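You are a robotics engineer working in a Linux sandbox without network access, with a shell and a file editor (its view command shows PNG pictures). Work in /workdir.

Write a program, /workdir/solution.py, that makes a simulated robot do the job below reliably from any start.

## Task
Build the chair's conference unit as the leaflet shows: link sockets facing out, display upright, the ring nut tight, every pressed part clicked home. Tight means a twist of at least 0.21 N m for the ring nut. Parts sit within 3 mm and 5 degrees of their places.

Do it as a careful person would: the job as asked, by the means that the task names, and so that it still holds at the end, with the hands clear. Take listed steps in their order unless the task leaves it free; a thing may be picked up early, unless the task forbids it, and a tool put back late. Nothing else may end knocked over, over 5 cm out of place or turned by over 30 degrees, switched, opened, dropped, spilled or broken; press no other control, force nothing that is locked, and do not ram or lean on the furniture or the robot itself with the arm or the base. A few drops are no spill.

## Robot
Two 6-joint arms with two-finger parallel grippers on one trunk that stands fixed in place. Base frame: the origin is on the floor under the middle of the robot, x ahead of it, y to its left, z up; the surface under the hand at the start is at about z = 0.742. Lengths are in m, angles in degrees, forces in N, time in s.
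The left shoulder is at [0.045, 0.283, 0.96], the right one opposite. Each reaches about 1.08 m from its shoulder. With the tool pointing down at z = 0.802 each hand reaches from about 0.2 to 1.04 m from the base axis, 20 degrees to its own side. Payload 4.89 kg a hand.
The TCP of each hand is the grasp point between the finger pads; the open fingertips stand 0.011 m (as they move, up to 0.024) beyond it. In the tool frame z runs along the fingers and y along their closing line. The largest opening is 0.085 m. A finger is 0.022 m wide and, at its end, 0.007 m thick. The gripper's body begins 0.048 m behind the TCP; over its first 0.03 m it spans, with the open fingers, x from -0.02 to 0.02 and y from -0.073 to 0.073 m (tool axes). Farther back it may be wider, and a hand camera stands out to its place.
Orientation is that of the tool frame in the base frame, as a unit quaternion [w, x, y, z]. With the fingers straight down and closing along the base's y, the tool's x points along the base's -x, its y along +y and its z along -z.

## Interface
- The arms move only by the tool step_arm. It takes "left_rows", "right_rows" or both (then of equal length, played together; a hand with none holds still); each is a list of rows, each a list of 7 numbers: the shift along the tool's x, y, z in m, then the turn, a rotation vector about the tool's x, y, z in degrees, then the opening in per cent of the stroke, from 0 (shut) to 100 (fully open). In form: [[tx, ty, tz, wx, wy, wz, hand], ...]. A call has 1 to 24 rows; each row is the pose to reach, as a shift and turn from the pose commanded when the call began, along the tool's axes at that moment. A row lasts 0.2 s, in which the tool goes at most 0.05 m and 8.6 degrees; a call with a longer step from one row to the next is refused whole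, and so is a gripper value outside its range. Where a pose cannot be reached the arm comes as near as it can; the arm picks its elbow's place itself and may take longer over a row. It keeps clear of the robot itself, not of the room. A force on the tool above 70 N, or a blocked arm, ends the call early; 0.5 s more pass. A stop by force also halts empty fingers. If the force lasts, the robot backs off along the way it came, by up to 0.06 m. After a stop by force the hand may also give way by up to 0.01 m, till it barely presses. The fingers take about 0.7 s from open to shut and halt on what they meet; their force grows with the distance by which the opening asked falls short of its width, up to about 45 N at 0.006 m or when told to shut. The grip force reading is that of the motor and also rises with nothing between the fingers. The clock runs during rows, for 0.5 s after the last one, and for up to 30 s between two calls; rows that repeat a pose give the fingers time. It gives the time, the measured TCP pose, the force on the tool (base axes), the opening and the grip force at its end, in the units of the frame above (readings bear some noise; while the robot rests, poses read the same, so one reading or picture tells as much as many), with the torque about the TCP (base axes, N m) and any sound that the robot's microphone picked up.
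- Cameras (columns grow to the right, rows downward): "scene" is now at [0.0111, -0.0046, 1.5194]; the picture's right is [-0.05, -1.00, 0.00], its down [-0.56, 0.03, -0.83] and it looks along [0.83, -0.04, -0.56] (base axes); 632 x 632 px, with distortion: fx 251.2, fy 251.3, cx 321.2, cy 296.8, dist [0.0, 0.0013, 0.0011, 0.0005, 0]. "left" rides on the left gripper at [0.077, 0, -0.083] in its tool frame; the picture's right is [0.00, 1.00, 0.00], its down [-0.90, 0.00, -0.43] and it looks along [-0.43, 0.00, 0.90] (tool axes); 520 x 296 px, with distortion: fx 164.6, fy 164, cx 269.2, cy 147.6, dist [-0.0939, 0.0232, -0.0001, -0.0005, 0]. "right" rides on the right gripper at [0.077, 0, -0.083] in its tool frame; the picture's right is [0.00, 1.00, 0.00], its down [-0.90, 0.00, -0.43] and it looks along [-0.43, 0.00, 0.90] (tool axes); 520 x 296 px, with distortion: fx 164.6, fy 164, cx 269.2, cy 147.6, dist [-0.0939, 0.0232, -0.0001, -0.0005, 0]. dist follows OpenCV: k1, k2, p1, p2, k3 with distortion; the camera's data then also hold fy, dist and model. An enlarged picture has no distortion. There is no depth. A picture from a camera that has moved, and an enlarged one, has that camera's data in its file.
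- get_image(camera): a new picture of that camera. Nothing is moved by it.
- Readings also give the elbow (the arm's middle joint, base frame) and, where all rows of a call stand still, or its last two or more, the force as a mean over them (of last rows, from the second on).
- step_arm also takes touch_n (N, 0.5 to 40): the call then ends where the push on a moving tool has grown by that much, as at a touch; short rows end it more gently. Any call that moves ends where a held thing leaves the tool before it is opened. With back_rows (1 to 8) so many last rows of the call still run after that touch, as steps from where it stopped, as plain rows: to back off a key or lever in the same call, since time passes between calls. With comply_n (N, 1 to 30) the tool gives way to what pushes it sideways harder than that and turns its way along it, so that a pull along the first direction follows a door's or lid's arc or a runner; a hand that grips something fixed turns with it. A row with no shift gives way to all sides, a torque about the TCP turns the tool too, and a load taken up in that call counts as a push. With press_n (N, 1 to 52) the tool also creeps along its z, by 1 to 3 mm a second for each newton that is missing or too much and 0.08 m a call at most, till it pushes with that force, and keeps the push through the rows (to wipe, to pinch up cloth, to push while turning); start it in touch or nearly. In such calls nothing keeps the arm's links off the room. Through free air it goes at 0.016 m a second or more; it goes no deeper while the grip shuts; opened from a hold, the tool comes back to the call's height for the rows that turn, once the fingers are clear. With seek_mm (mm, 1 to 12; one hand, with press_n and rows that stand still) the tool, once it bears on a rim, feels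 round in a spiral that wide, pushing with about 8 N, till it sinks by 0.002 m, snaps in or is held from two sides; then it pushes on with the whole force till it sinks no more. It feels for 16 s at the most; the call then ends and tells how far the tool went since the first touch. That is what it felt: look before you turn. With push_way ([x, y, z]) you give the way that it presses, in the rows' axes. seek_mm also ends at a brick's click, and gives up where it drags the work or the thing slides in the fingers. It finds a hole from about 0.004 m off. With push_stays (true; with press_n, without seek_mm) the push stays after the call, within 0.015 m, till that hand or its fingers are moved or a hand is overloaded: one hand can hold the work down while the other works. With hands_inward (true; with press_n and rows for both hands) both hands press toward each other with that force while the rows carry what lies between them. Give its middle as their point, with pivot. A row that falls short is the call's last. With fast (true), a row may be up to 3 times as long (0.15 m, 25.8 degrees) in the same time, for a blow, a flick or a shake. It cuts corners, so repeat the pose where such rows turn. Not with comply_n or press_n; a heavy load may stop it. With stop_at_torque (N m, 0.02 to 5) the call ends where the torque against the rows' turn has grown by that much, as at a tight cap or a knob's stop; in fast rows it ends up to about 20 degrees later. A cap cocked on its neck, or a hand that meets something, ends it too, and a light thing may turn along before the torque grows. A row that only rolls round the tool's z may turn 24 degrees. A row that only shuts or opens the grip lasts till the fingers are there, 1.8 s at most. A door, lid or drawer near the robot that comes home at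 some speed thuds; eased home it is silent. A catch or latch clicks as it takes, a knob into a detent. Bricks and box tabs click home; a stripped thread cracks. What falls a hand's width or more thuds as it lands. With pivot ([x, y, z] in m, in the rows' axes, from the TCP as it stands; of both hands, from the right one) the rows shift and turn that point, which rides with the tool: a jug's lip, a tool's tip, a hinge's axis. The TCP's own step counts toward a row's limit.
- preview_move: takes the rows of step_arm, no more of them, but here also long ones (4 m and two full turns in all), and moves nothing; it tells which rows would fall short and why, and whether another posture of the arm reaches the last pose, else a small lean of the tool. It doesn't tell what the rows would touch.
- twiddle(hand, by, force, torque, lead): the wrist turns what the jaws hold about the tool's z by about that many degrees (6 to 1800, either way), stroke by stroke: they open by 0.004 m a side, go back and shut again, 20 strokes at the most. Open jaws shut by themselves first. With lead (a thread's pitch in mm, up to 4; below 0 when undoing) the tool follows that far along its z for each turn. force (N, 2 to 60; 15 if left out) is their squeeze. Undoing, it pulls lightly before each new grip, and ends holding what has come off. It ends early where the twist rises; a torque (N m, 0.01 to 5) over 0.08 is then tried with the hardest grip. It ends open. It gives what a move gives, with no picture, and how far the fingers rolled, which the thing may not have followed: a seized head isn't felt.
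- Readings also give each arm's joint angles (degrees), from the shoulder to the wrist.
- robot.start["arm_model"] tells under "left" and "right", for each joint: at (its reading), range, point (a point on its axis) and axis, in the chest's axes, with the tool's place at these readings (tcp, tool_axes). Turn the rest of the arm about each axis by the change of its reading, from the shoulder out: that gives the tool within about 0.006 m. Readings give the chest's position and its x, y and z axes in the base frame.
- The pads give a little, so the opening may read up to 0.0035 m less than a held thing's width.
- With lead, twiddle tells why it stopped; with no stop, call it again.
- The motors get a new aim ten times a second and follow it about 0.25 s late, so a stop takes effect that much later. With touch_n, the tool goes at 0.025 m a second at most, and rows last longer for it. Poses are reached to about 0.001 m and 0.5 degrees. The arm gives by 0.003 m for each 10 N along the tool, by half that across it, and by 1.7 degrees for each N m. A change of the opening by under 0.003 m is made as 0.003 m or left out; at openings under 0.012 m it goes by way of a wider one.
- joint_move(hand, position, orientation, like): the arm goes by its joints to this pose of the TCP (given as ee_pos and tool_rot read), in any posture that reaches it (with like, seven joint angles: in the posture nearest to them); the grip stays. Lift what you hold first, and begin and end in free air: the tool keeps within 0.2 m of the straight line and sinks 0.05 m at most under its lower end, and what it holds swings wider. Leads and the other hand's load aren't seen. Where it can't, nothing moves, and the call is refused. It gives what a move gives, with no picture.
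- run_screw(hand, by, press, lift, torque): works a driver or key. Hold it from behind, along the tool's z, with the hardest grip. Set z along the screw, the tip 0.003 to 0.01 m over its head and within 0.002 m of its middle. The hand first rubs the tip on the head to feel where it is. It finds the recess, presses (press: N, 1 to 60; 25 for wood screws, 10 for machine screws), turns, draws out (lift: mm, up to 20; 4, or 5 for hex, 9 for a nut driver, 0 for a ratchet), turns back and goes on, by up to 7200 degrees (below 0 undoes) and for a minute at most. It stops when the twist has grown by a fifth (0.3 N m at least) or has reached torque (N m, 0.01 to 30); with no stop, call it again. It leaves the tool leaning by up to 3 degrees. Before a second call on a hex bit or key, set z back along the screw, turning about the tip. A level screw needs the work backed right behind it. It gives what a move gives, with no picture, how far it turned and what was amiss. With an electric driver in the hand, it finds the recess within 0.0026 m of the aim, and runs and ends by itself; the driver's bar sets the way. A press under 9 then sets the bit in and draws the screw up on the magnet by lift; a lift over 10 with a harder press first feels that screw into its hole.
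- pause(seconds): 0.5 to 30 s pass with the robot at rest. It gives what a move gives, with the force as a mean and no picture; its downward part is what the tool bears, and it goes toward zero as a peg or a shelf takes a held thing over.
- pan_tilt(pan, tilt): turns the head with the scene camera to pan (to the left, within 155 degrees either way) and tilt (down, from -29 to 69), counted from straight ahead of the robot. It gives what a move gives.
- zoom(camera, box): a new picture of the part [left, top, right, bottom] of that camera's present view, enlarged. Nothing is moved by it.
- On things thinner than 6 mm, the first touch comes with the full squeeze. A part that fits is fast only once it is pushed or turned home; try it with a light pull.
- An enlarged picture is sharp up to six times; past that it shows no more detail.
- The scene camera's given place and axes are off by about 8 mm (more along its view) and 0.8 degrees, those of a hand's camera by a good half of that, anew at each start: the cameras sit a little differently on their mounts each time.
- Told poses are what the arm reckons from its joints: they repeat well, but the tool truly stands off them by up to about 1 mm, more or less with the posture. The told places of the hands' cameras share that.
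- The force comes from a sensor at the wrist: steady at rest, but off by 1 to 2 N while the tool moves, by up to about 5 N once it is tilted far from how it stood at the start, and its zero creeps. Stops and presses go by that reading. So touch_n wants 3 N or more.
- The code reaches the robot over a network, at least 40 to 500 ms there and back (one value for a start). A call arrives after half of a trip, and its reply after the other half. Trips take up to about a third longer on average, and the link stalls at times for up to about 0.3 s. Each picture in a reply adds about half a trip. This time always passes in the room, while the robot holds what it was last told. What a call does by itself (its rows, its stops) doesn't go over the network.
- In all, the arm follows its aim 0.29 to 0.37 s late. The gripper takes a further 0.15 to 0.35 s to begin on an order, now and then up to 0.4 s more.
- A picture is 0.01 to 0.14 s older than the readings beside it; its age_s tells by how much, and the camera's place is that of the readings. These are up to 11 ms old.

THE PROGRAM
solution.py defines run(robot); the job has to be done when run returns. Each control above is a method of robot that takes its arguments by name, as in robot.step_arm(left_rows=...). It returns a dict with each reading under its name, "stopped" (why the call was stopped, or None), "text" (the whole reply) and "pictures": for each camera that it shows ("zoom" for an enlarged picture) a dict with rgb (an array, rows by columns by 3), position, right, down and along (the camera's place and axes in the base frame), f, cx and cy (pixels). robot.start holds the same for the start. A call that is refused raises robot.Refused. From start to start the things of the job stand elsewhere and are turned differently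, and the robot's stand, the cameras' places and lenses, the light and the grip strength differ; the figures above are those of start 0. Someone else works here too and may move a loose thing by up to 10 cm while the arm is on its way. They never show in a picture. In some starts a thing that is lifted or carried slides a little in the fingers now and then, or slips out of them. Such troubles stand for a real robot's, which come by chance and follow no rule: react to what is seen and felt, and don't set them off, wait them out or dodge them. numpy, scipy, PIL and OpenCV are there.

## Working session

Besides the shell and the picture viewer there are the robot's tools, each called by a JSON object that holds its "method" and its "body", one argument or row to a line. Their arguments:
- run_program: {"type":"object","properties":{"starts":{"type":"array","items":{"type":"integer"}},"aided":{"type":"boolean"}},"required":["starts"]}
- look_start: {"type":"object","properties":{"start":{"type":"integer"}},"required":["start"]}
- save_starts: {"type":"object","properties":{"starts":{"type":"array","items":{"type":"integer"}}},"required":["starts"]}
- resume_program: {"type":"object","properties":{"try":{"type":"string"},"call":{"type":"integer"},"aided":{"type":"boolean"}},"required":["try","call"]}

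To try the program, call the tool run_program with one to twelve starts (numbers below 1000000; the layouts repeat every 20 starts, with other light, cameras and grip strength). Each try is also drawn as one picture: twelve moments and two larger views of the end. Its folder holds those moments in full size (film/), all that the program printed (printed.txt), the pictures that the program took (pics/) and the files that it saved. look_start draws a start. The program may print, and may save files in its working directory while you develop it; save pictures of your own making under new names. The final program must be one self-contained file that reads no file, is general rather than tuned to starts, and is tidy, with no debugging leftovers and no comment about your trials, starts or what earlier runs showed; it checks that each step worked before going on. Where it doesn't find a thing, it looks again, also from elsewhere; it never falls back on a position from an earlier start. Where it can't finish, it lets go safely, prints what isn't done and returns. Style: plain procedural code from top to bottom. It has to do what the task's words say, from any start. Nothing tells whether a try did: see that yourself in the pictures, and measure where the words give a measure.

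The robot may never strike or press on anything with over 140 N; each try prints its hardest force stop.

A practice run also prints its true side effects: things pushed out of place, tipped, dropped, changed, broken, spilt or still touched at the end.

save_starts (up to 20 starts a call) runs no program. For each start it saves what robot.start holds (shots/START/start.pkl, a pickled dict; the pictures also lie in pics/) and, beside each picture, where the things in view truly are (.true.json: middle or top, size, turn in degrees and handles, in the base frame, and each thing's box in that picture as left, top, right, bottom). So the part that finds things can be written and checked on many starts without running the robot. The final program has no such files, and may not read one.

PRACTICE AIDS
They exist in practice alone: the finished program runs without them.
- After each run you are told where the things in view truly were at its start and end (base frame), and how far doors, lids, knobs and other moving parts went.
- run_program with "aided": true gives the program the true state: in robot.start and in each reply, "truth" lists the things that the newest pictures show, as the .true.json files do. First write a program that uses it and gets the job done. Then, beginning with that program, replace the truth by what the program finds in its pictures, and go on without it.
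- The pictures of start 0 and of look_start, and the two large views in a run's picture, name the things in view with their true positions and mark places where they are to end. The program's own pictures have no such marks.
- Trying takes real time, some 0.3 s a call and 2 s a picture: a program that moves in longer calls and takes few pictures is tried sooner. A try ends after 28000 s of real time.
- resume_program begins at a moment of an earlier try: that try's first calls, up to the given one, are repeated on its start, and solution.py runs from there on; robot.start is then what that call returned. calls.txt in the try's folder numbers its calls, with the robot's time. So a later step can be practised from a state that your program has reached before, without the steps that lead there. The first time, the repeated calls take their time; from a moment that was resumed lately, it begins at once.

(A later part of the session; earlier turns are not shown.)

{"method": "run_program", "body": {
  "starts": [80,63,68,70,76,71,72,86],
  "aided": true
}}

```text
start 80: the program ran to its end; ended at 1073 s after 573 calls; force stops 0; side effects: none; picture: runs/020_start80/film.png
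truly, at the start (base frame, m): unit shell middle [0.84, 0.028, 0.768], turned -115.0 degrees; steel ballast middle [0.975, -0.168, 0.753], turned -73.0 degrees; main board middle [0.691, 0.267, 0.751], turned -108.0 degrees; link socket block middle [0.887, -0.222, 0.752], turned -95.0 degrees; link socket block middle [0.85, -0.329, 0.752], turned -107.0 degrees; loudspeaker driver middle [1.014, -0.321, 0.757], turned -77.0 degrees; top cover middle [0.93, 0.293, 0.753], turned -97.0 degrees; display module middle [0.807, 0.339, 0.749], turned -60.0 degrees; ring nut middle [0.908, -0.165, 0.747], turned -98.0 degrees; speaker grille middle [0.812, -0.223, 0.749], turned -92.0 degrees; green vote key middle [0.666, -0.139, 0.748], turned -123.0 degrees; yellow vote key middle [0.707, -0.211, 0.748], turned -105.0 degrees; orange vote key middle [0.853, -0.159, 0.748], turned -126.0 degrees; blue priority key middle [0.759, -0.286, 0.748], turned -59.0 degrees; red talk key middle [0.677, -0.347, 0.748], turned -142.0 degrees; volume knob middle [0.81, -0.16, 0.75], turned -130.0 degrees
truly, at the end (base frame, m): unit shell middle [0.84, 0.028, 0.768], turned -116.0 degrees; main board middle [0.822, -0.008, 0.764], turned -116.0 degrees; link socket block middle [0.904, 0.004, 0.758], turned -118.0 degrees; link socket block middle [0.887, -0.03, 0.758], turned -116.0 degrees; loudspeaker driver middle [0.894, 0.066, 0.763], turned -62.0 degrees; top cover middle [0.855, 0.021, 0.782], turned -116.0 degrees; display module middle [0.841, -0.017, 0.774], turned -116.0 degrees; ring nut middle [0.862, -0.065, 0.789], turned -104.0 degrees; speaker grille middle [0.894, 0.067, 0.787], turned -73.0 degrees; green vote key middle [0.853, 0.111, 0.791], turned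 -104.0 degrees; yellow vote key middle [0.84, 0.086, 0.791], turned -71.0 degrees; orange vote key middle [0.828, 0.061, 0.79], turned -126.0 degrees; blue priority key middle [0.812, 0.027, 0.79], turned -116.0 degrees; red talk key middle [0.79, -0.018, 0.791], turned -116.0 degrees; volume knob middle [0.9, 0.009, 0.792], turned -126.0 degrees; short gooseneck middle [0.862, -0.065, 0.914], turned -161.0 degrees
Trouble: the driver has slid in the fingers
SLIP ballast [ 971.9 -169.2  851.6]
Trouble: the right arm was stopped: stopped in row 4 (right hand): the held thing left the tool; the commande
SLIP cover [942.6 308.9 841.8]
Trouble: the left arm was stopped: stopped in row 5 (left hand): the held thing left the tool; the commanded 
The conference unit is built.
t=1073 calls=573 cpu=113

start 63: the program ran to its end; ended at 734 s after 319 calls; force stops 0; side effects: none; picture: runs/020_start63/film.png
truly, at the start (base frame, m): unit shell middle [0.85, 0.061, 0.768], turned -99.0 degrees; steel ballast middle [0.982, -0.169, 0.753], turned -55.0 degrees; main board middle [0.775, 0.244, 0.751], turned -100.0 degrees; link socket block middle [0.941, -0.247, 0.752], turned -110.0 degrees; link socket block middle [0.963, -0.326, 0.752], turned -127.0 degrees; loudspeaker driver middle [1.036, -0.268, 0.757], turned -80.0 degrees; top cover middle [1.02, 0.292, 0.753], turned -83.0 degrees; display module middle [0.756, 0.361, 0.749], turned -85.0 degrees; ring nut middle [0.871, -0.149, 0.747], turned -66.0 degrees; speaker grille middle [0.869, -0.223, 0.749], turned -101.0 degrees; green vote key middle [0.7, -0.179, 0.748], turned -72.0 degrees; yellow vote key middle [0.812, -0.182, 0.748], turned -104.0 degrees; orange vote key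 middle [0.9, -0.075, 0.748], turned -73.0 degrees; blue priority key middle [0.733, -0.221, 0.748], turned -79.0 degrees; red talk key middle [0.638, -0.314, 0.748], turned -65.0 degrees; volume knob middle [0.877, -0.313, 0.75], turned -87.0 degrees
truly, at the end (base frame, m): unit shell middle [0.85, 0.062, 0.768], turned -99.0 degrees; main board middle [0.816, 0.096, 0.784], turned -102.0 degrees; link socket block middle [0.912, 0.019, 0.758], turned -99.0 degrees; link socket block middle [0.918, 0.057, 0.758], turned -100.0 degrees; loudspeaker driver middle [0.891, 0.113, 0.763], turned -59.0 degrees; top cover middle [1.02, 0.292, 0.753], turned -83.0 degrees; display module middle [0.756, 0.361, 0.749], turned -85.0 degrees; ring nut middle [0.871, -0.149, 0.747], turned -66.0 degrees; speaker grille middle [0.869, -0.223, 0.749], turned -101.0 degrees; green vote key middle [0.7, -0.179, 0.748], turned -72.0 degrees; yellow vote key middle [0.812, -0.182, 0.748], turned -104.0 degrees; orange vote key middle [0.9, -0.075, 0.748], turned -73.0 degrees; blue priority key middle [0.733, -0.221, 0.748], turned -79.0 degrees; red talk key middle [0.638, -0.314, 0.748], turned -65.0 degrees; volume knob middle [0.877, -0.313, 0.75], turned -87.0 degrees; short gooseneck middle [0.688, -0.001, 0.751], turned 69.0 degrees
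SLIP board [861.7  19.8 850.1]
Trouble: the left arm was stopped: stopped in row 7 (left hand): the held thing left the tool; the commanded 
missing ['board']
Trouble: the board was not found
missing ['board']
Trouble: the board was not found
missing ['board']
Trouble: the board was not found
missing ['board']
Trouble: the board was not found
missing ['board']
Trouble: the board was not found
Stopped, because the board was not found. Not done: board, display, cover, grille, nut, knob, red key, blue key, orange key, yellow key, green key, gooseneck, foam.
t=734 calls=319 cpu=161

start 68: the program ran to its end; ended at 1039 s after 642 calls; force stops 0; side effects: none; picture: runs/020_start68/film.png
truly, at the start (base frame, m): unit shell middle [0.873, 0.092, 0.768], turned -71.0 degrees; steel ballast middle [0.946, -0.082, 0.753], turned -78.0 degrees; main board middle [0.727, 0.31, 0.751], turned -117.0 degrees; link socket block middle [0.935, -0.159, 0.752], turned -65.0 degrees; link socket block middle [0.872, -0.247, 0.752], turned -107.0 degrees; loudspeaker driver middle [0.951, -0.313, 0.757], turned -98.0 degrees; top cover middle [0.925, 0.333, 0.753], turned -94.0 degrees; display module middle [0.818, 0.478, 0.749], turned -109.0 degrees; ring nut middle [0.856, -0.069, 0.747], turned -65.0 degrees; speaker grille middle [0.838, -0.14, 0.749], turned -103.0 degrees; green vote key middle [0.77, -0.116, 0.748], turned -100.0 degrees; yellow vote key middle [0.726, -0.071, 0.748], turned -79.0 degrees; orange vote key middle [0.78, -0.058, 0.748], turned -78.0 degrees; blue priority key middle [0.811, -0.231, 0.748], turned -47.0 degrees; red talk key middle [0.672, -0.276, 0.748], turned -92.0 degrees; volume knob middle [0.888,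 -0.204, 0.75], turned -94.0 degrees
truly, at the end (base frame, m): unit shell middle [0.873, 0.093, 0.768], turned -71.0 degrees; main board middle [0.886, 0.055, 0.764], turned -71.0 degrees; link socket block middle [0.935, 0.12, 0.758], turned -71.0 degrees; link socket block middle [0.948, 0.084, 0.758], turned -71.0 degrees; loudspeaker driver middle [0.885, 0.158, 0.763], turned -64.0 degrees; top cover middle [0.889, 0.099, 0.782], turned -71.0 degrees; display module middle [0.906, 0.062, 0.774], turned -71.0 degrees; ring nut middle [0.954, 0.043, 0.789], turned -100.0 degrees; speaker grille middle [0.885, 0.159, 0.787], turned -84.0 degrees; green vote key middle [0.824, 0.161, 0.791], turned -111.0 degrees; yellow vote key middle [0.833, 0.134, 0.791], turned -96.0 degrees; orange vote key middle [0.842, 0.108, 0.791], turned -59.0 degrees; blue priority key middle [0.854, 0.072, 0.791], turned -71.0 degrees; red talk key middle [0.871, 0.025, 0.79], turned -71.0 degrees; volume knob middle [0.93, 0.121, 0.792], turned -60.0 degrees; short gooseneck middle [0.954, 0.043, 0.914], turned 169.0 degrees
Trouble: the yellow key is not rightly in the fingers
The conference unit is built.
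t=1039 calls=642 cpu=49

start 70: the program ran to its end; ended at 921 s after 509 calls; force stops 0; side effects: none; picture: runs/020_start70/film.png
truly, at the start (base frame, m): unit shell middle [0.845, -0.029, 0.768], turned -106.0 degrees; steel ballast middle [0.954, -0.119, 0.753], turned -104.0 degrees; main board middle [0.828, 0.191, 0.751], turned -114.0 degrees; link socket block middle [0.866, -0.305, 0.752], turned -96.0 degrees; link socket block middle [0.962, -0.295, 0.752], turned -104.0 degrees; loudspeaker driver middle [0.943, -0.478, 0.757], turned -126.0 degrees; top cover middle [1.014, 0.186, 0.753], turned -106.0 degrees; display module middle [0.92, 0.311, 0.749], turned -109.0 degrees; ring nut middle [0.87, -0.203, 0.747], turned -139.0 degrees; speaker grille middle [0.806, -0.306, 0.749], turned -98.0 degrees; green vote key middle [0.729, -0.214, 0.748], turned -106.0 degrees; yellow vote key middle [0.825, -0.248, 0.748], turned -105.0 degrees; orange vote key middle [0.864, -0.251, 0.748], turned -68.0 degrees; blue priority key middle [0.646, -0.333, 0.748], turned -77.0 degrees; red talk key middle [0.672, -0.273, 0.748], turned -95.0 degrees; volume knob middle [0.791, -0.367, 0.75], turned -139.0 degrees
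truly, at the end (base frame, m): unit shell middle [0.809, 0.024, 0.768], turned -106.0 degrees; steel ballast middle [0.802, 0.078, 0.759], turned -106.0 degrees; main board middle [0.798, -0.015, 0.764], turned -106.0 degrees; link socket block middle [0.865, -0.026, 0.758], turned -105.0 degrees; link socket block middle [0.876, 0.011, 0.758], turned -106.0 degrees; loudspeaker driver middle [0.856, 0.07, 0.763], turned -82.0 degrees; top cover middle [0.825, 0.019, 0.782], turned -106.0 degrees; display module middle [0.818, -0.021, 0.774], turned -106.0 degrees; ring nut middle [0.847, -0.064, 0.789], turned -132.0 degrees; speaker grille middle [0.856, 0.07, 0.787], turned -69.0 degrees; green vote key middle [0.807, 0.107, 0.791], turned -61.0 degrees; yellow vote key middle [0.8, 0.08, 0.79], turned -61.0 degrees; orange vote key middle [0.792, 0.053, 0.79], turned -39.0 degrees; blue priority key middle [0.782, 0.017, 0.79], turned -106.0 degrees; red talk key middle [0.768, -0.032, 0.79], turned -106.0 degrees; volume knob middle [0.871, 0.014, 0.792], turned -124.0 degrees
Trouble: the views of the shell do not agree
missing ['gooseneck']
SLIP None [ 868.6 -438.5  780.4]
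The conference unit is built.
t=920 calls=509 cpu=56

start 76: the program ran to its end; ended at 1217 s after 543 calls; force stops 0; side effects: none; picture: runs/020_start76/film.png
truly, at the start (base frame, m): unit shell middle [0.877, -0.016, 0.768], turned -134.0 degrees; steel ballast middle [0.938, -0.233, 0.753], turned -97.0 degrees; main board middle [0.81, 0.207, 0.751], turned -104.0 degrees; link socket block middle [1.015, -0.256, 0.752], turned -110.0 degrees; link socket block middle [0.881, -0.284, 0.752], turned -116.0 degrees; loudspeaker driver middle [0.958, -0.4, 0.757], turned -119.0 degrees; top cover middle [0.988, 0.236, 0.753], turned -96.0 degrees; display module middle [0.804, 0.339, 0.749], turned -88.0 degrees; ring nut middle [0.839, -0.201, 0.747], turned -106.0 degrees; speaker grille middle [0.813, -0.276, 0.749], turned -126.0 degrees; green vote key middle [0.757, -0.228, 0.748], turned -128.0 degrees; yellow vote key middle [0.799, -0.333, 0.748], turned -100.0 degrees; orange vote key middle [0.759, -0.163, 0.748], turned -111.0 degrees; blue priority key middle [0.699, -0.248, 0.748], turned -126.0 degrees; red talk key middle [0.744, -0.426, 0.748], turned -112.0 degrees; volume knob middle [0.763, -0.369, 0.75], turned -106.0 degrees
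truly, at the end (base frame, m): unit shell middle [0.877, -0.016, 0.768], turned -134.0 degrees; steel ballast middle [0.896, 0.036, 0.759], turned -134.0 degrees; main board middle [0.849, -0.044, 0.764], turned -133.0 degrees; link socket block middle [0.931, -0.058, 0.758], turned -134.0 degrees; loudspeaker driver middle [0.94, 0.004, 0.763], turned -88.0 degrees; top cover middle [0.889, -0.027, 0.782], turned -134.0 degrees; display module middle [0.865, -0.059, 0.774], turned -133.0 degrees; ring nut middle [0.869, -0.112, 0.795], turned -89.0 degrees; speaker grille middle [0.94, 0.004, 0.787], turned -91.0 degrees; green vote key middle [0.757, -0.228, 0.748], turned -128.0 degrees; yellow vote key middle [0.799, -0.333, 0.748], turned -100.0 degrees; orange vote key middle [0.759, -0.163, 0.748], turned -111.0 degrees; blue priority key middle [0.699, -0.248, 0.748], turned -126.0 degrees; red talk key middle [0.744, -0.426, 0.748], turned -112.0 degrees; volume knob middle [0.763, -0.369, 0.75], turned -106.0 degrees; short gooseneck middle [0.681, -0.024, 0.751], turned 63.0 degrees
SLIP display [804.  339.3 850.4]
Trouble: the left arm was stopped: stopped in row 4 (left hand): the held thing left the tool; the commanded 
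Trouble: the cover has slid in the fingers
SLIP nut [ 869.1 -110.1  840. ]
Trouble: the right arm was stopped: stopped in row 7 (right hand): the held thing left the tool; the commande
missing ['nut']
Trouble: the nut was not found
missing ['nut']
Trouble: the nut was not found
missing ['nut']
Trouble: the nut was not found
missing ['nut']
Trouble: the nut was not found
missing ['nut']
Trouble: the nut was not found
Stopped, because the nut was not found. Not done: nut, knob, red key, blue key, orange key, yellow key, green key, gooseneck, foam.
t=1217 calls=543 cpu=196

start 71: the program ran to its end; ended at 947 s after 565 calls; force stops 0; side effects: none; picture: runs/020_start71/film.png
truly, at the start (base frame, m): unit shell middle [0.857, 0.104, 0.768], turned -87.0 degrees; steel ballast middle [0.972, -0.098, 0.753], turned -65.0 degrees; main board middle [0.739, 0.313, 0.751], turned -97.0 degrees; link socket block middle [1.008, -0.2, 0.752], turned -47.0 degrees; link socket block middle [0.9, -0.28, 0.752], turned -103.0 degrees; loudspeaker driver middle [0.999, -0.317, 0.757], turned -71.0 degrees; top cover middle [0.972, 0.336, 0.753], turned -92.0 degrees; display module middle [0.852, 0.381, 0.749], turned -113.0 degrees; ring nut middle [0.842, -0.052, 0.747], turned -99.0 degrees; speaker grille middle [0.869, -0.127, 0.749], turned -105.0 degrees; green vote key middle [0.759, -0.128, 0.748], turned -98.0 degrees; yellow vote key middle [0.773, -0.227, 0.748], turned -96.0 degrees; orange vote key middle [0.77, -0.032, 0.748], turned -74.0 degrees; blue priority key middle [0.691, -0.165, 0.748], turned -110.0 degrees; red talk key middle [0.688, -0.316, 0.748], turned -95.0 degrees; volume knob middle [0.723, -0.224, 0.75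], turned -82.0 degrees
truly, at the end (base frame, m): unit shell middle [0.855, 0.105, 0.768], turned -87.0 degrees; main board middle [0.856, 0.065, 0.764], turned -87.0 degrees; link socket block middle [0.922, 0.115, 0.758], turned -87.0 degrees; link socket block middle [0.924, 0.077, 0.758], turned -87.0 degrees; loudspeaker driver middle [0.884, 0.164, 0.763], turned 74.0 degrees; top cover middle [0.871, 0.106, 0.782], turned -87.0 degrees; display module middle [0.877, 0.066, 0.774], turned -88.0 degrees; ring nut middle [0.92, 0.034, 0.789], turned -70.0 degrees; speaker grille middle [0.884, 0.165, 0.787], turned -73.0 degrees; green vote key middle [0.826, 0.184, 0.79], turned -125.0 degrees; yellow vote key middle [0.827, 0.156, 0.791], turned -44.0 degrees; orange vote key middle [0.829, 0.128, 0.79], turned -56.0 degrees; blue priority key middle [0.831, 0.09, 0.791], turned -87.0 degrees; red talk key middle [0.834, 0.04, 0.791], turned -87.0 degrees; volume knob middle [0.916, 0.116, 0.792], turned -45.0 degrees; short gooseneck middle [0.92, 0.034, 0.914], turned 168.0 degrees
Trouble: the driver is not rightly in the fingers
The conference unit is built.
t=946 calls=565 cpu=62

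start 72: the program ran to its end; ended at 1358 s after 666 calls; force stops 0; side effects: none; picture: runs/020_start72/film.png
truly, at the start (base frame, m): unit shell middle [0.905, 0.116, 0.768], turned -107.0 degrees; steel ballast middle [0.982, -0.088, 0.753], turned -126.0 degrees; main board middle [0.742, 0.257, 0.751], turned -88.0 degrees; link socket block middle [1.003, -0.158, 0.752], turned -94.0 degrees; link socket block middle [0.94, -0.229, 0.752], turned -116.0 degrees; loudspeaker driver middle [0.927, -0.288, 0.757], turned -113.0 degrees; top cover middle [0.961, 0.393, 0.753], turned -84.0 degrees; display module middle [0.758, 0.452, 0.749], turned -73.0 degrees; ring nut middle [0.917, -0.055, 0.747], turned -102.0 degrees; speaker grille middle [0.875, -0.157, 0.749], turned -89.0 degrees; green vote key middle [0.857, -0.091, 0.748], turned -106.0 degrees; yellow vote key middle [0.768, -0.098, 0.748], turned -105.0 degrees; orange vote key middle [0.842, -0.056, 0.748], turned -97.0 degrees; blue priority key middle [0.798, -0.273, 0.748], turned -83.0 degrees; red talk key middle [0.751, -0.285, 0.748], turned -84.0 degrees; volume knob middle [0.823, -0.229, 0.75], turned -78.0 degrees
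truly, at the end (base frame, m): unit shell middle [0.905, 0.116, 0.768], turned -107.0 degrees; steel ballast middle [0.898, 0.171, 0.759], turned -107.0 degrees; main board middle [0.893, 0.078, 0.764], turned -107.0 degrees; link socket block middle [0.96, 0.066, 0.758], turned -106.0 degrees; link socket block middle [0.971, 0.102, 0.758], turned -107.0 degrees; loudspeaker driver middle [0.952, 0.162, 0.763], turned -76.0 degrees; top cover middle [0.92, 0.112, 0.782], turned -107.0 degrees; display module middle [0.913, 0.072, 0.774], turned -107.0 degrees; ring nut middle [0.941, 0.028, 0.789], turned -113.0 degrees; speaker grille middle [0.952, 0.162, 0.787], turned -75.0 degrees; green vote key middle [0.904, 0.2, 0.791], turned -59.0 degrees; yellow vote key middle [0.896, 0.173, 0.79], turned -32.0 degrees; orange vote key middle [0.888, 0.147, 0.79], turned -69.0 degrees; blue priority key middle [0.877, 0.11, 0.791], turned -107.0 degrees; red talk key middle [0.862, 0.062, 0.791], turned -107.0 degrees; volume knob middle [0.966, 0.106, 0.792], turned -50.0 degrees
Trouble: the left arm was stopped: stopped in row 8 (left hand): the force on the tool changed by as much as 
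Trouble: the cover has slid in the fingers
SLIP None [ 855.6 -341.2  781.7]
The conference unit is built.
t=1358 calls=666 cpu=147

start 86: the program ran to its end; ended at 780 s after 490 calls; force stops 0; side effects: none; picture: runs/020_start86/film.png
truly, at the start (base frame, m): unit shell middle [0.846, 0.057, 0.768], turned -111.0 degrees; steel ballast middle [0.953, -0.137, 0.753], turned -118.0 degrees; main board middle [0.77, 0.275, 0.751], turned -88.0 degrees; link socket block middle [1.0, -0.227, 0.752], turned -93.0 degrees; link socket block middle [0.934, -0.204, 0.752], turned -95.0 degrees; loudspeaker driver middle [0.967, -0.331, 0.757], turned -75.0 degrees; top cover middle [0.942, 0.317, 0.753], turned -91.0 degrees; display module middle [0.734, 0.403, 0.749], turned -72.0 degrees; ring nut middle [0.866, -0.128, 0.747], turned -75.0 degrees; speaker grille middle [0.843, -0.19, 0.749], turned -93.0 degrees; green vote key middle [0.706, -0.154, 0.748], turned -68.0 degrees; yellow vote key middle [0.778, -0.252, 0.748], turned -92.0 degrees; orange vote key middle [0.798, -0.106, 0.748], turned -94.0 degrees; blue priority key middle [0.723, -0.207, 0.748], turned -59.0 degrees; red talk key middle [0.882, -0.265, 0.748], turned -80.0 degrees; volume knob middle [0.81, -0.292, 0.75], turned -90.0 degrees
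truly, at the end (base frame, m): unit shell middle [0.846, 0.057, 0.768], turned -111.0 degrees; main board middle [0.831, 0.019, 0.764], turned -111.0 degrees; loudspeaker driver middle [0.896, 0.099, 0.763], turned -51.0 degrees; top cover middle [0.861, 0.051, 0.782], turned -111.0 degrees; display module middle [0.851, 0.012, 0.774], turned -111.0 degrees; ring nut middle [0.876, -0.034, 0.789], turned -88.0 degrees; speaker grille middle [0.896, 0.1, 0.787], turned -69.0 degrees; green vote key middle [0.851, 0.141, 0.791], turned 1.0 degrees; yellow vote key middle [0.841, 0.114, 0.791], turned -53.0 degrees; blue priority key middle [0.817, 0.053, 0.791], turned -111.0 degrees; red talk key middle [0.799, 0.006, 0.791], turned -111.0 degrees; volume knob middle [0.906, 0.042, 0.792], turned -51.0 degrees; short gooseneck middle [0.876, -0.034, 0.914], turned 159.0 degrees; foam windshield middle [0.876, -0.034, 1.037], turned -44.0 degrees
The conference unit is built.
t=780 calls=490 cpu=35
```

```bash
cd /workdir && ls && wc -l src/* && cat src/a_head* src/b_shapes*
```

```text
__pycache__
dev
old
pics
runs
shots
solution.py
src
start0
   77 src/a_head.py
  114 src/b_shapes.py
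  108 src/c_model.py
  177 src/d_arm.py
  183 src/e_eye.py
  166 src/f_find.py
  175 src/g_look.py
  180 src/h_plan.py
   77 src/h_seek.py
  307 src/i_hand.py
   79 src/j_main.py
 1643 total
"""Builds the chair's conference unit in the order of its leaflet.

Lengths are in mm, angles in degrees, poses are 4 x 4 matrices in the base frame.
A part's own frame has its origin under its middle, x to the unit's right, y to its rear, z up.
"""
import cv2
import numpy as np
from scipy.optimize import least_squares
from scipy.spatial.transform import Rotation

HANDS = ("left", "right")
UP = np.array([0.0, 0.0, 1.0])
state = {}


class Trouble(Exception):
    """A step did not work out."""


# ---------------------------------------------------------------- poses

def shift(x=0.0, y=0.0, z=0.0):
    pose = np.eye(4)
    pose[:3, 3] = x, y, z
    return pose


def turn(x=0.0, y=0.0, z=0.0):
    pose = np.eye(4)
    pose[:3, :3] = Rotation.from_rotvec([x, y, z], degrees=True).as_matrix()
    return pose


def twist(six):
    return shift(*six[:3]) @ turn(*six[3:])


def between(a, b):
    """Shift and turn that lead from pose a to pose b, along a's axes."""
    step = np.linalg.inv(a) @ b
    return np.r_[step[:3, 3], Rotation.from_matrix(step[:3, :3]).as_rotvec(degrees=True)]


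def carry(pose, points):
    return np.asarray(points, float) @ pose[:3, :3].T + pose[:3, 3]


def local(pose, points):
    return (np.asarray(points, float) - pose[:3, 3]) @ pose[:3, :3]


def unit_vector(vector):
    return vector / np.linalg.norm(vector)


def yaw_of(pose):
    return np.degrees(np.arctan2(pose[1, 0], pose[0, 0]))


def heading_of(pose):
    """The way that a tool faces, whatever its pitch."""
    return np.degrees(np.arctan2(-pose[0, 1], pose[1, 1]))


def lean_of(pose):
    return np.degrees(np.arccos(np.clip(pose[2, 2], -1, 1)))


def upright(x, y, yaw):
    return shift(x, y, state["table"]) @ turn(z=yaw)


def pointing(heading, pitch):
    """Tool axes with the fingers down, swung by pitch toward the heading; the camera is behind."""
    return turn(z=heading) @ turn(y=180 - pitch)


# ---------------------------------------------------------------- the parts

def box(x, y, wide, deep, corner=0.0):
    return x, y, wide, deep, corner


def disc(x, y, across):
    return x, y, across, across, across / 2


def shrunk(shape, by):
    x, y, wide, deep, corner = shape
    return x, y, wide - 2 * by, deep - 2 * by, max(corner - by, 0)


def loft(levels, holes=(), faint=()):
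    """A solid through shapes at rising heights; at the faint heights no edge shows in pictures."""
    return {"z": np.array([z for z, _ in levels], float), "shapes": np.array([shape for _, shape in levels], float),
            "shown": [z not in faint for z, _ in levels], "holes": holes}


def slab(low, high, shape, bevel=0.0, holes=(), faint=()):
    top = [(high - abs(bevel), shape), (high, shrunk(shape, bevel))] if bevel else [(high, shape)]
    return loft([(low, shape)] + top, holes, faint)


def turned(profile, holes=(), faint=()):
    return loft([(z, disc(0, 0, across)) for z, across in profile], holes, faint)


def bore(shape):
    """A chamfered hole in a part's underside."""
    return loft([(0, shrunk(shape, -1)), (1, shape), (7, shape)], faint=(7,))


def frame(x, y, wide, deep, high):
    return slab(6, high, box(x, y, wide + 5.3, deep + 5.3), holes=[slab(6, high, box(x, y, wide, deep))])


SHAPES = {
    "shell": [loft([(0, box(0, -16.5, 200, 163)), (7, box(0, -17, 200, 164)), (33.6, box(0, 0, 200, 129.6))], faint=(7,),
                   holes=[slab(6, 33.6, box(0, 0, 192.2, 122.2)),
                          *[slab(12, 33.6, box(x, 63, 22, 6), faint=(12, 33.6)) for x in (-6, 32)]]),
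              slab(6, 14, disc(-58, 16, 36.2), holes=[slab(6, 14, disc(-58, 16, 29), -1.4)]),
              frame(-52, -38, 51, 27, 11), frame(-6, 49.4, 23.1, 23.1, 12), frame(32, 49.4, 23.1, 23.1, 12),
              *[slab(6, 12.7, disc(x, y, 8.8)) for x, y in ((-2, 15), (58, 15), (82, -49), (-2, -49), (82, -8))],
              slab(6, 34, disc(74, 44, 22)),
              slab(34, 53, disc(74, 44, 17.6), 1.2, [slab(35, 53, disc(74, 44, 12.4), faint=(35,))], faint=(34,))],
    "driver": [turned([(0, 25.8), (1.2, 28.1), (11.8, 28.1), (20.6, 45.8), (29.6, 45.8), (30.5, 43.6)], faint=(30.5,),
                      holes=[turned([(23.6, 13.8), (30.5, 40)], faint=(30.5,))])],
    "ballast": [loft([(0, box(0, 0, 46, 24, 0.5)), (1, box(0, 0, 48, 26, 1.5)), (21, box(0, 0, 48, 26, 1.5)),
                      (22, box(0, 0, 46, 24, 0.5))])],
    "socket": [slab(0, 20.3, box(0, 0, 21.7, 21.7)), slab(7.5, 20, box(0, 13.5, 17.8, 5))],
    "board": [slab(0, 2, box(0, 0, 100, 80, 2), 0, [slab(0, 2, disc(x, y, 6), faint=(0,)) for x, y in ((-42, -32), (42, 9))],
                   faint=(0,)),
              slab(2, 11.1, box(0, 21, 40, 18)), slab(11.1, 17.3, box(0, 21, 28, 6), 0.7),
              slab(2, 3, box(-8, -14, 17.4, 17.4), faint=(2,)), slab(2, 3, box(-34, -6, 8.4, 14.3), faint=(2,)),
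              slab(2, 4.5, box(26, -22, 23.6, 17.4)),
              *[slab(2, 8, disc(x, y, 6)) for x, y in ((-30, 20), (-38, 14), (34, 30))]],
    "display": [slab(0, 14, box(0, 0, 76, 42, 2), 0.6), slab(14, 14.02, box(0, 14, 68, 6), faint=(14,))],
    "cover": [slab(5, 12, box(0, 0, 199.3, 129.5, 2), faint=(5,),
                   holes=[slab(5, 12, shape, faint=(5,)) for shape in (disc(-58, 16, 50.2), box(40, 4, 79.2, 45.2, 1), disc(74, 44, 20))]),
              *[slab(12, 17.6, disc(x, -41, 7.8)) for x in (-80, -52, -24)],
              slab(12, 17.6, box(14, -41, 12.2, 7.2)), slab(12, 17.6, box(64, -41, 32, 7.2)),
              slab(12, 20.5, disc(-8, 46, 4.8))],
    "grille": [turned([(0, 48), (5, 48)], faint=(5,)), slab(5, 14, disc(0, 0, 54.7), 1.5), turned([(14, 48.6), (14.3, 48.6)], faint=(14,))],
    "nut": [slab(0, 10, disc(0, 0, 29.4), holes=[slab(0, 10, disc(0, 0, 19))])],
    "knob": [turned([(0, 20), (1.5, 20.6), (12.5, 20.6), (13.9, 20), (15, 17.8)], [bore(disc(0, 0, 6.2))], faint=(1.5, 12.5, 15))],
    "red key": [slab(0, 12, box(0, 0, 44, 18, 2), 1.2, [bore(box(0, 0, 32.5, 7.4))])],
    "blue key": [slab(0, 12, box(0, 0, 24, 18, 2), 1.2, [bore(box(0, 0, 12.4, 7.4))])],
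    "orange key": [slab(0, 12, disc(0, 0, 16.9), 1.2, [bore(disc(0, 0, 8.2))])],
    "yellow key": [slab(0, 12, disc(0, 0, 16.9), 1.2, [bore(disc(0, 0, 8.2))])],
    "green key": [slab(0, 12, disc(0, 0, 16.9), 1.2, [bore(disc(0, 0, 8.2))])],
    "gooseneck": [turned([(0, 9.6), (1.1, 11.8), (12, 11.8)], faint=(12,)), turned([(12, 20.4), (42, 20), (56, 10)], faint=(42,)),
                  turned([(56, 8), (216, 7.6)], faint=(56,)), turned([(216, 9), (224, 18), (234, 16)], faint=(216, 224)),
                  turned([(234, 14.9), (260, 14.9), (262, 11)], faint=(234, 260))],
    "foam": [turned([(0, 26), (29, 26), (34, 24), (38.2, 18.4), (41, 10), (42, 1)], faint=(29, 34, 38.2, 41, 42),
                    holes=[turned([(0, 18.5), (1.7, 15.2), (28, 15.2)], faint=(0, 28))])],
    "leaflet": [loft([(0, box(0, 65, 424, 190)), (264, box(0, 119, 424, 4))])],
}
# The parts in the leaflet's order, with their seats in the shell's frame.
SEATS = {
    "driver": (-58, 16, 6), "ballast": (-52, -38, 6), "socket 1": (-6, 49.4, 6), "socket 2": (32, 49.4, 6),
    "board": (40, -17, 13), "display": (40, 4, 25), "cover": (0, 0, 29), "grille": (-58, 16, 37), "nut": (74, 44, 42),
    "knob": (-8, 46, 42.5), "red key": (64, -41, 42.5), "blue key": (14, -41, 42.5), "orange key": (-24, -41, 42.5),
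    "yellow key": (-52, -41, 42.5), "green key": (-80, -41, 42.5), "gooseneck": (74, 44, 41), "foam": (74, 44, 274.5),
}
ROUND = ("driver", "grille", "nut", "knob", "orange key", "yellow key", "green key", "foam")
ANY_WAY = ROUND + ("gooseneck",)
TWO_WAY = ("ballast", "red key", "blue key")
LYING = shift(z=9.3) @ turn(y=90.4) @ shift(z=-131) @ turn(z=-90)


def kind(name):
    return name.rstrip(" 12")


def resting(name):
    """A part's pose as it lies on the table, counted from the table's point under its middle."""
    return LYING if name == "gooseneck" else np.eye(4)


def tumbles(name):
    """The other ways in which a part can come to lie when it falls."""
    if name in ("board", "cover", "gooseneck"):
        return []
    sides = [turn(x=65 if name == "driver" else 90), turn(y=90), turn(x=-90), turn(y=-90)]
    return sides[:1 if name in ROUND else 2 if name in TWO_WAY else 4] + [turn(x=180)] * (name not in ("ballast", "nut", "foam"))


def fallen(name, pose):
    return name != "gooseneck" and lean_of(pose) > 15
```

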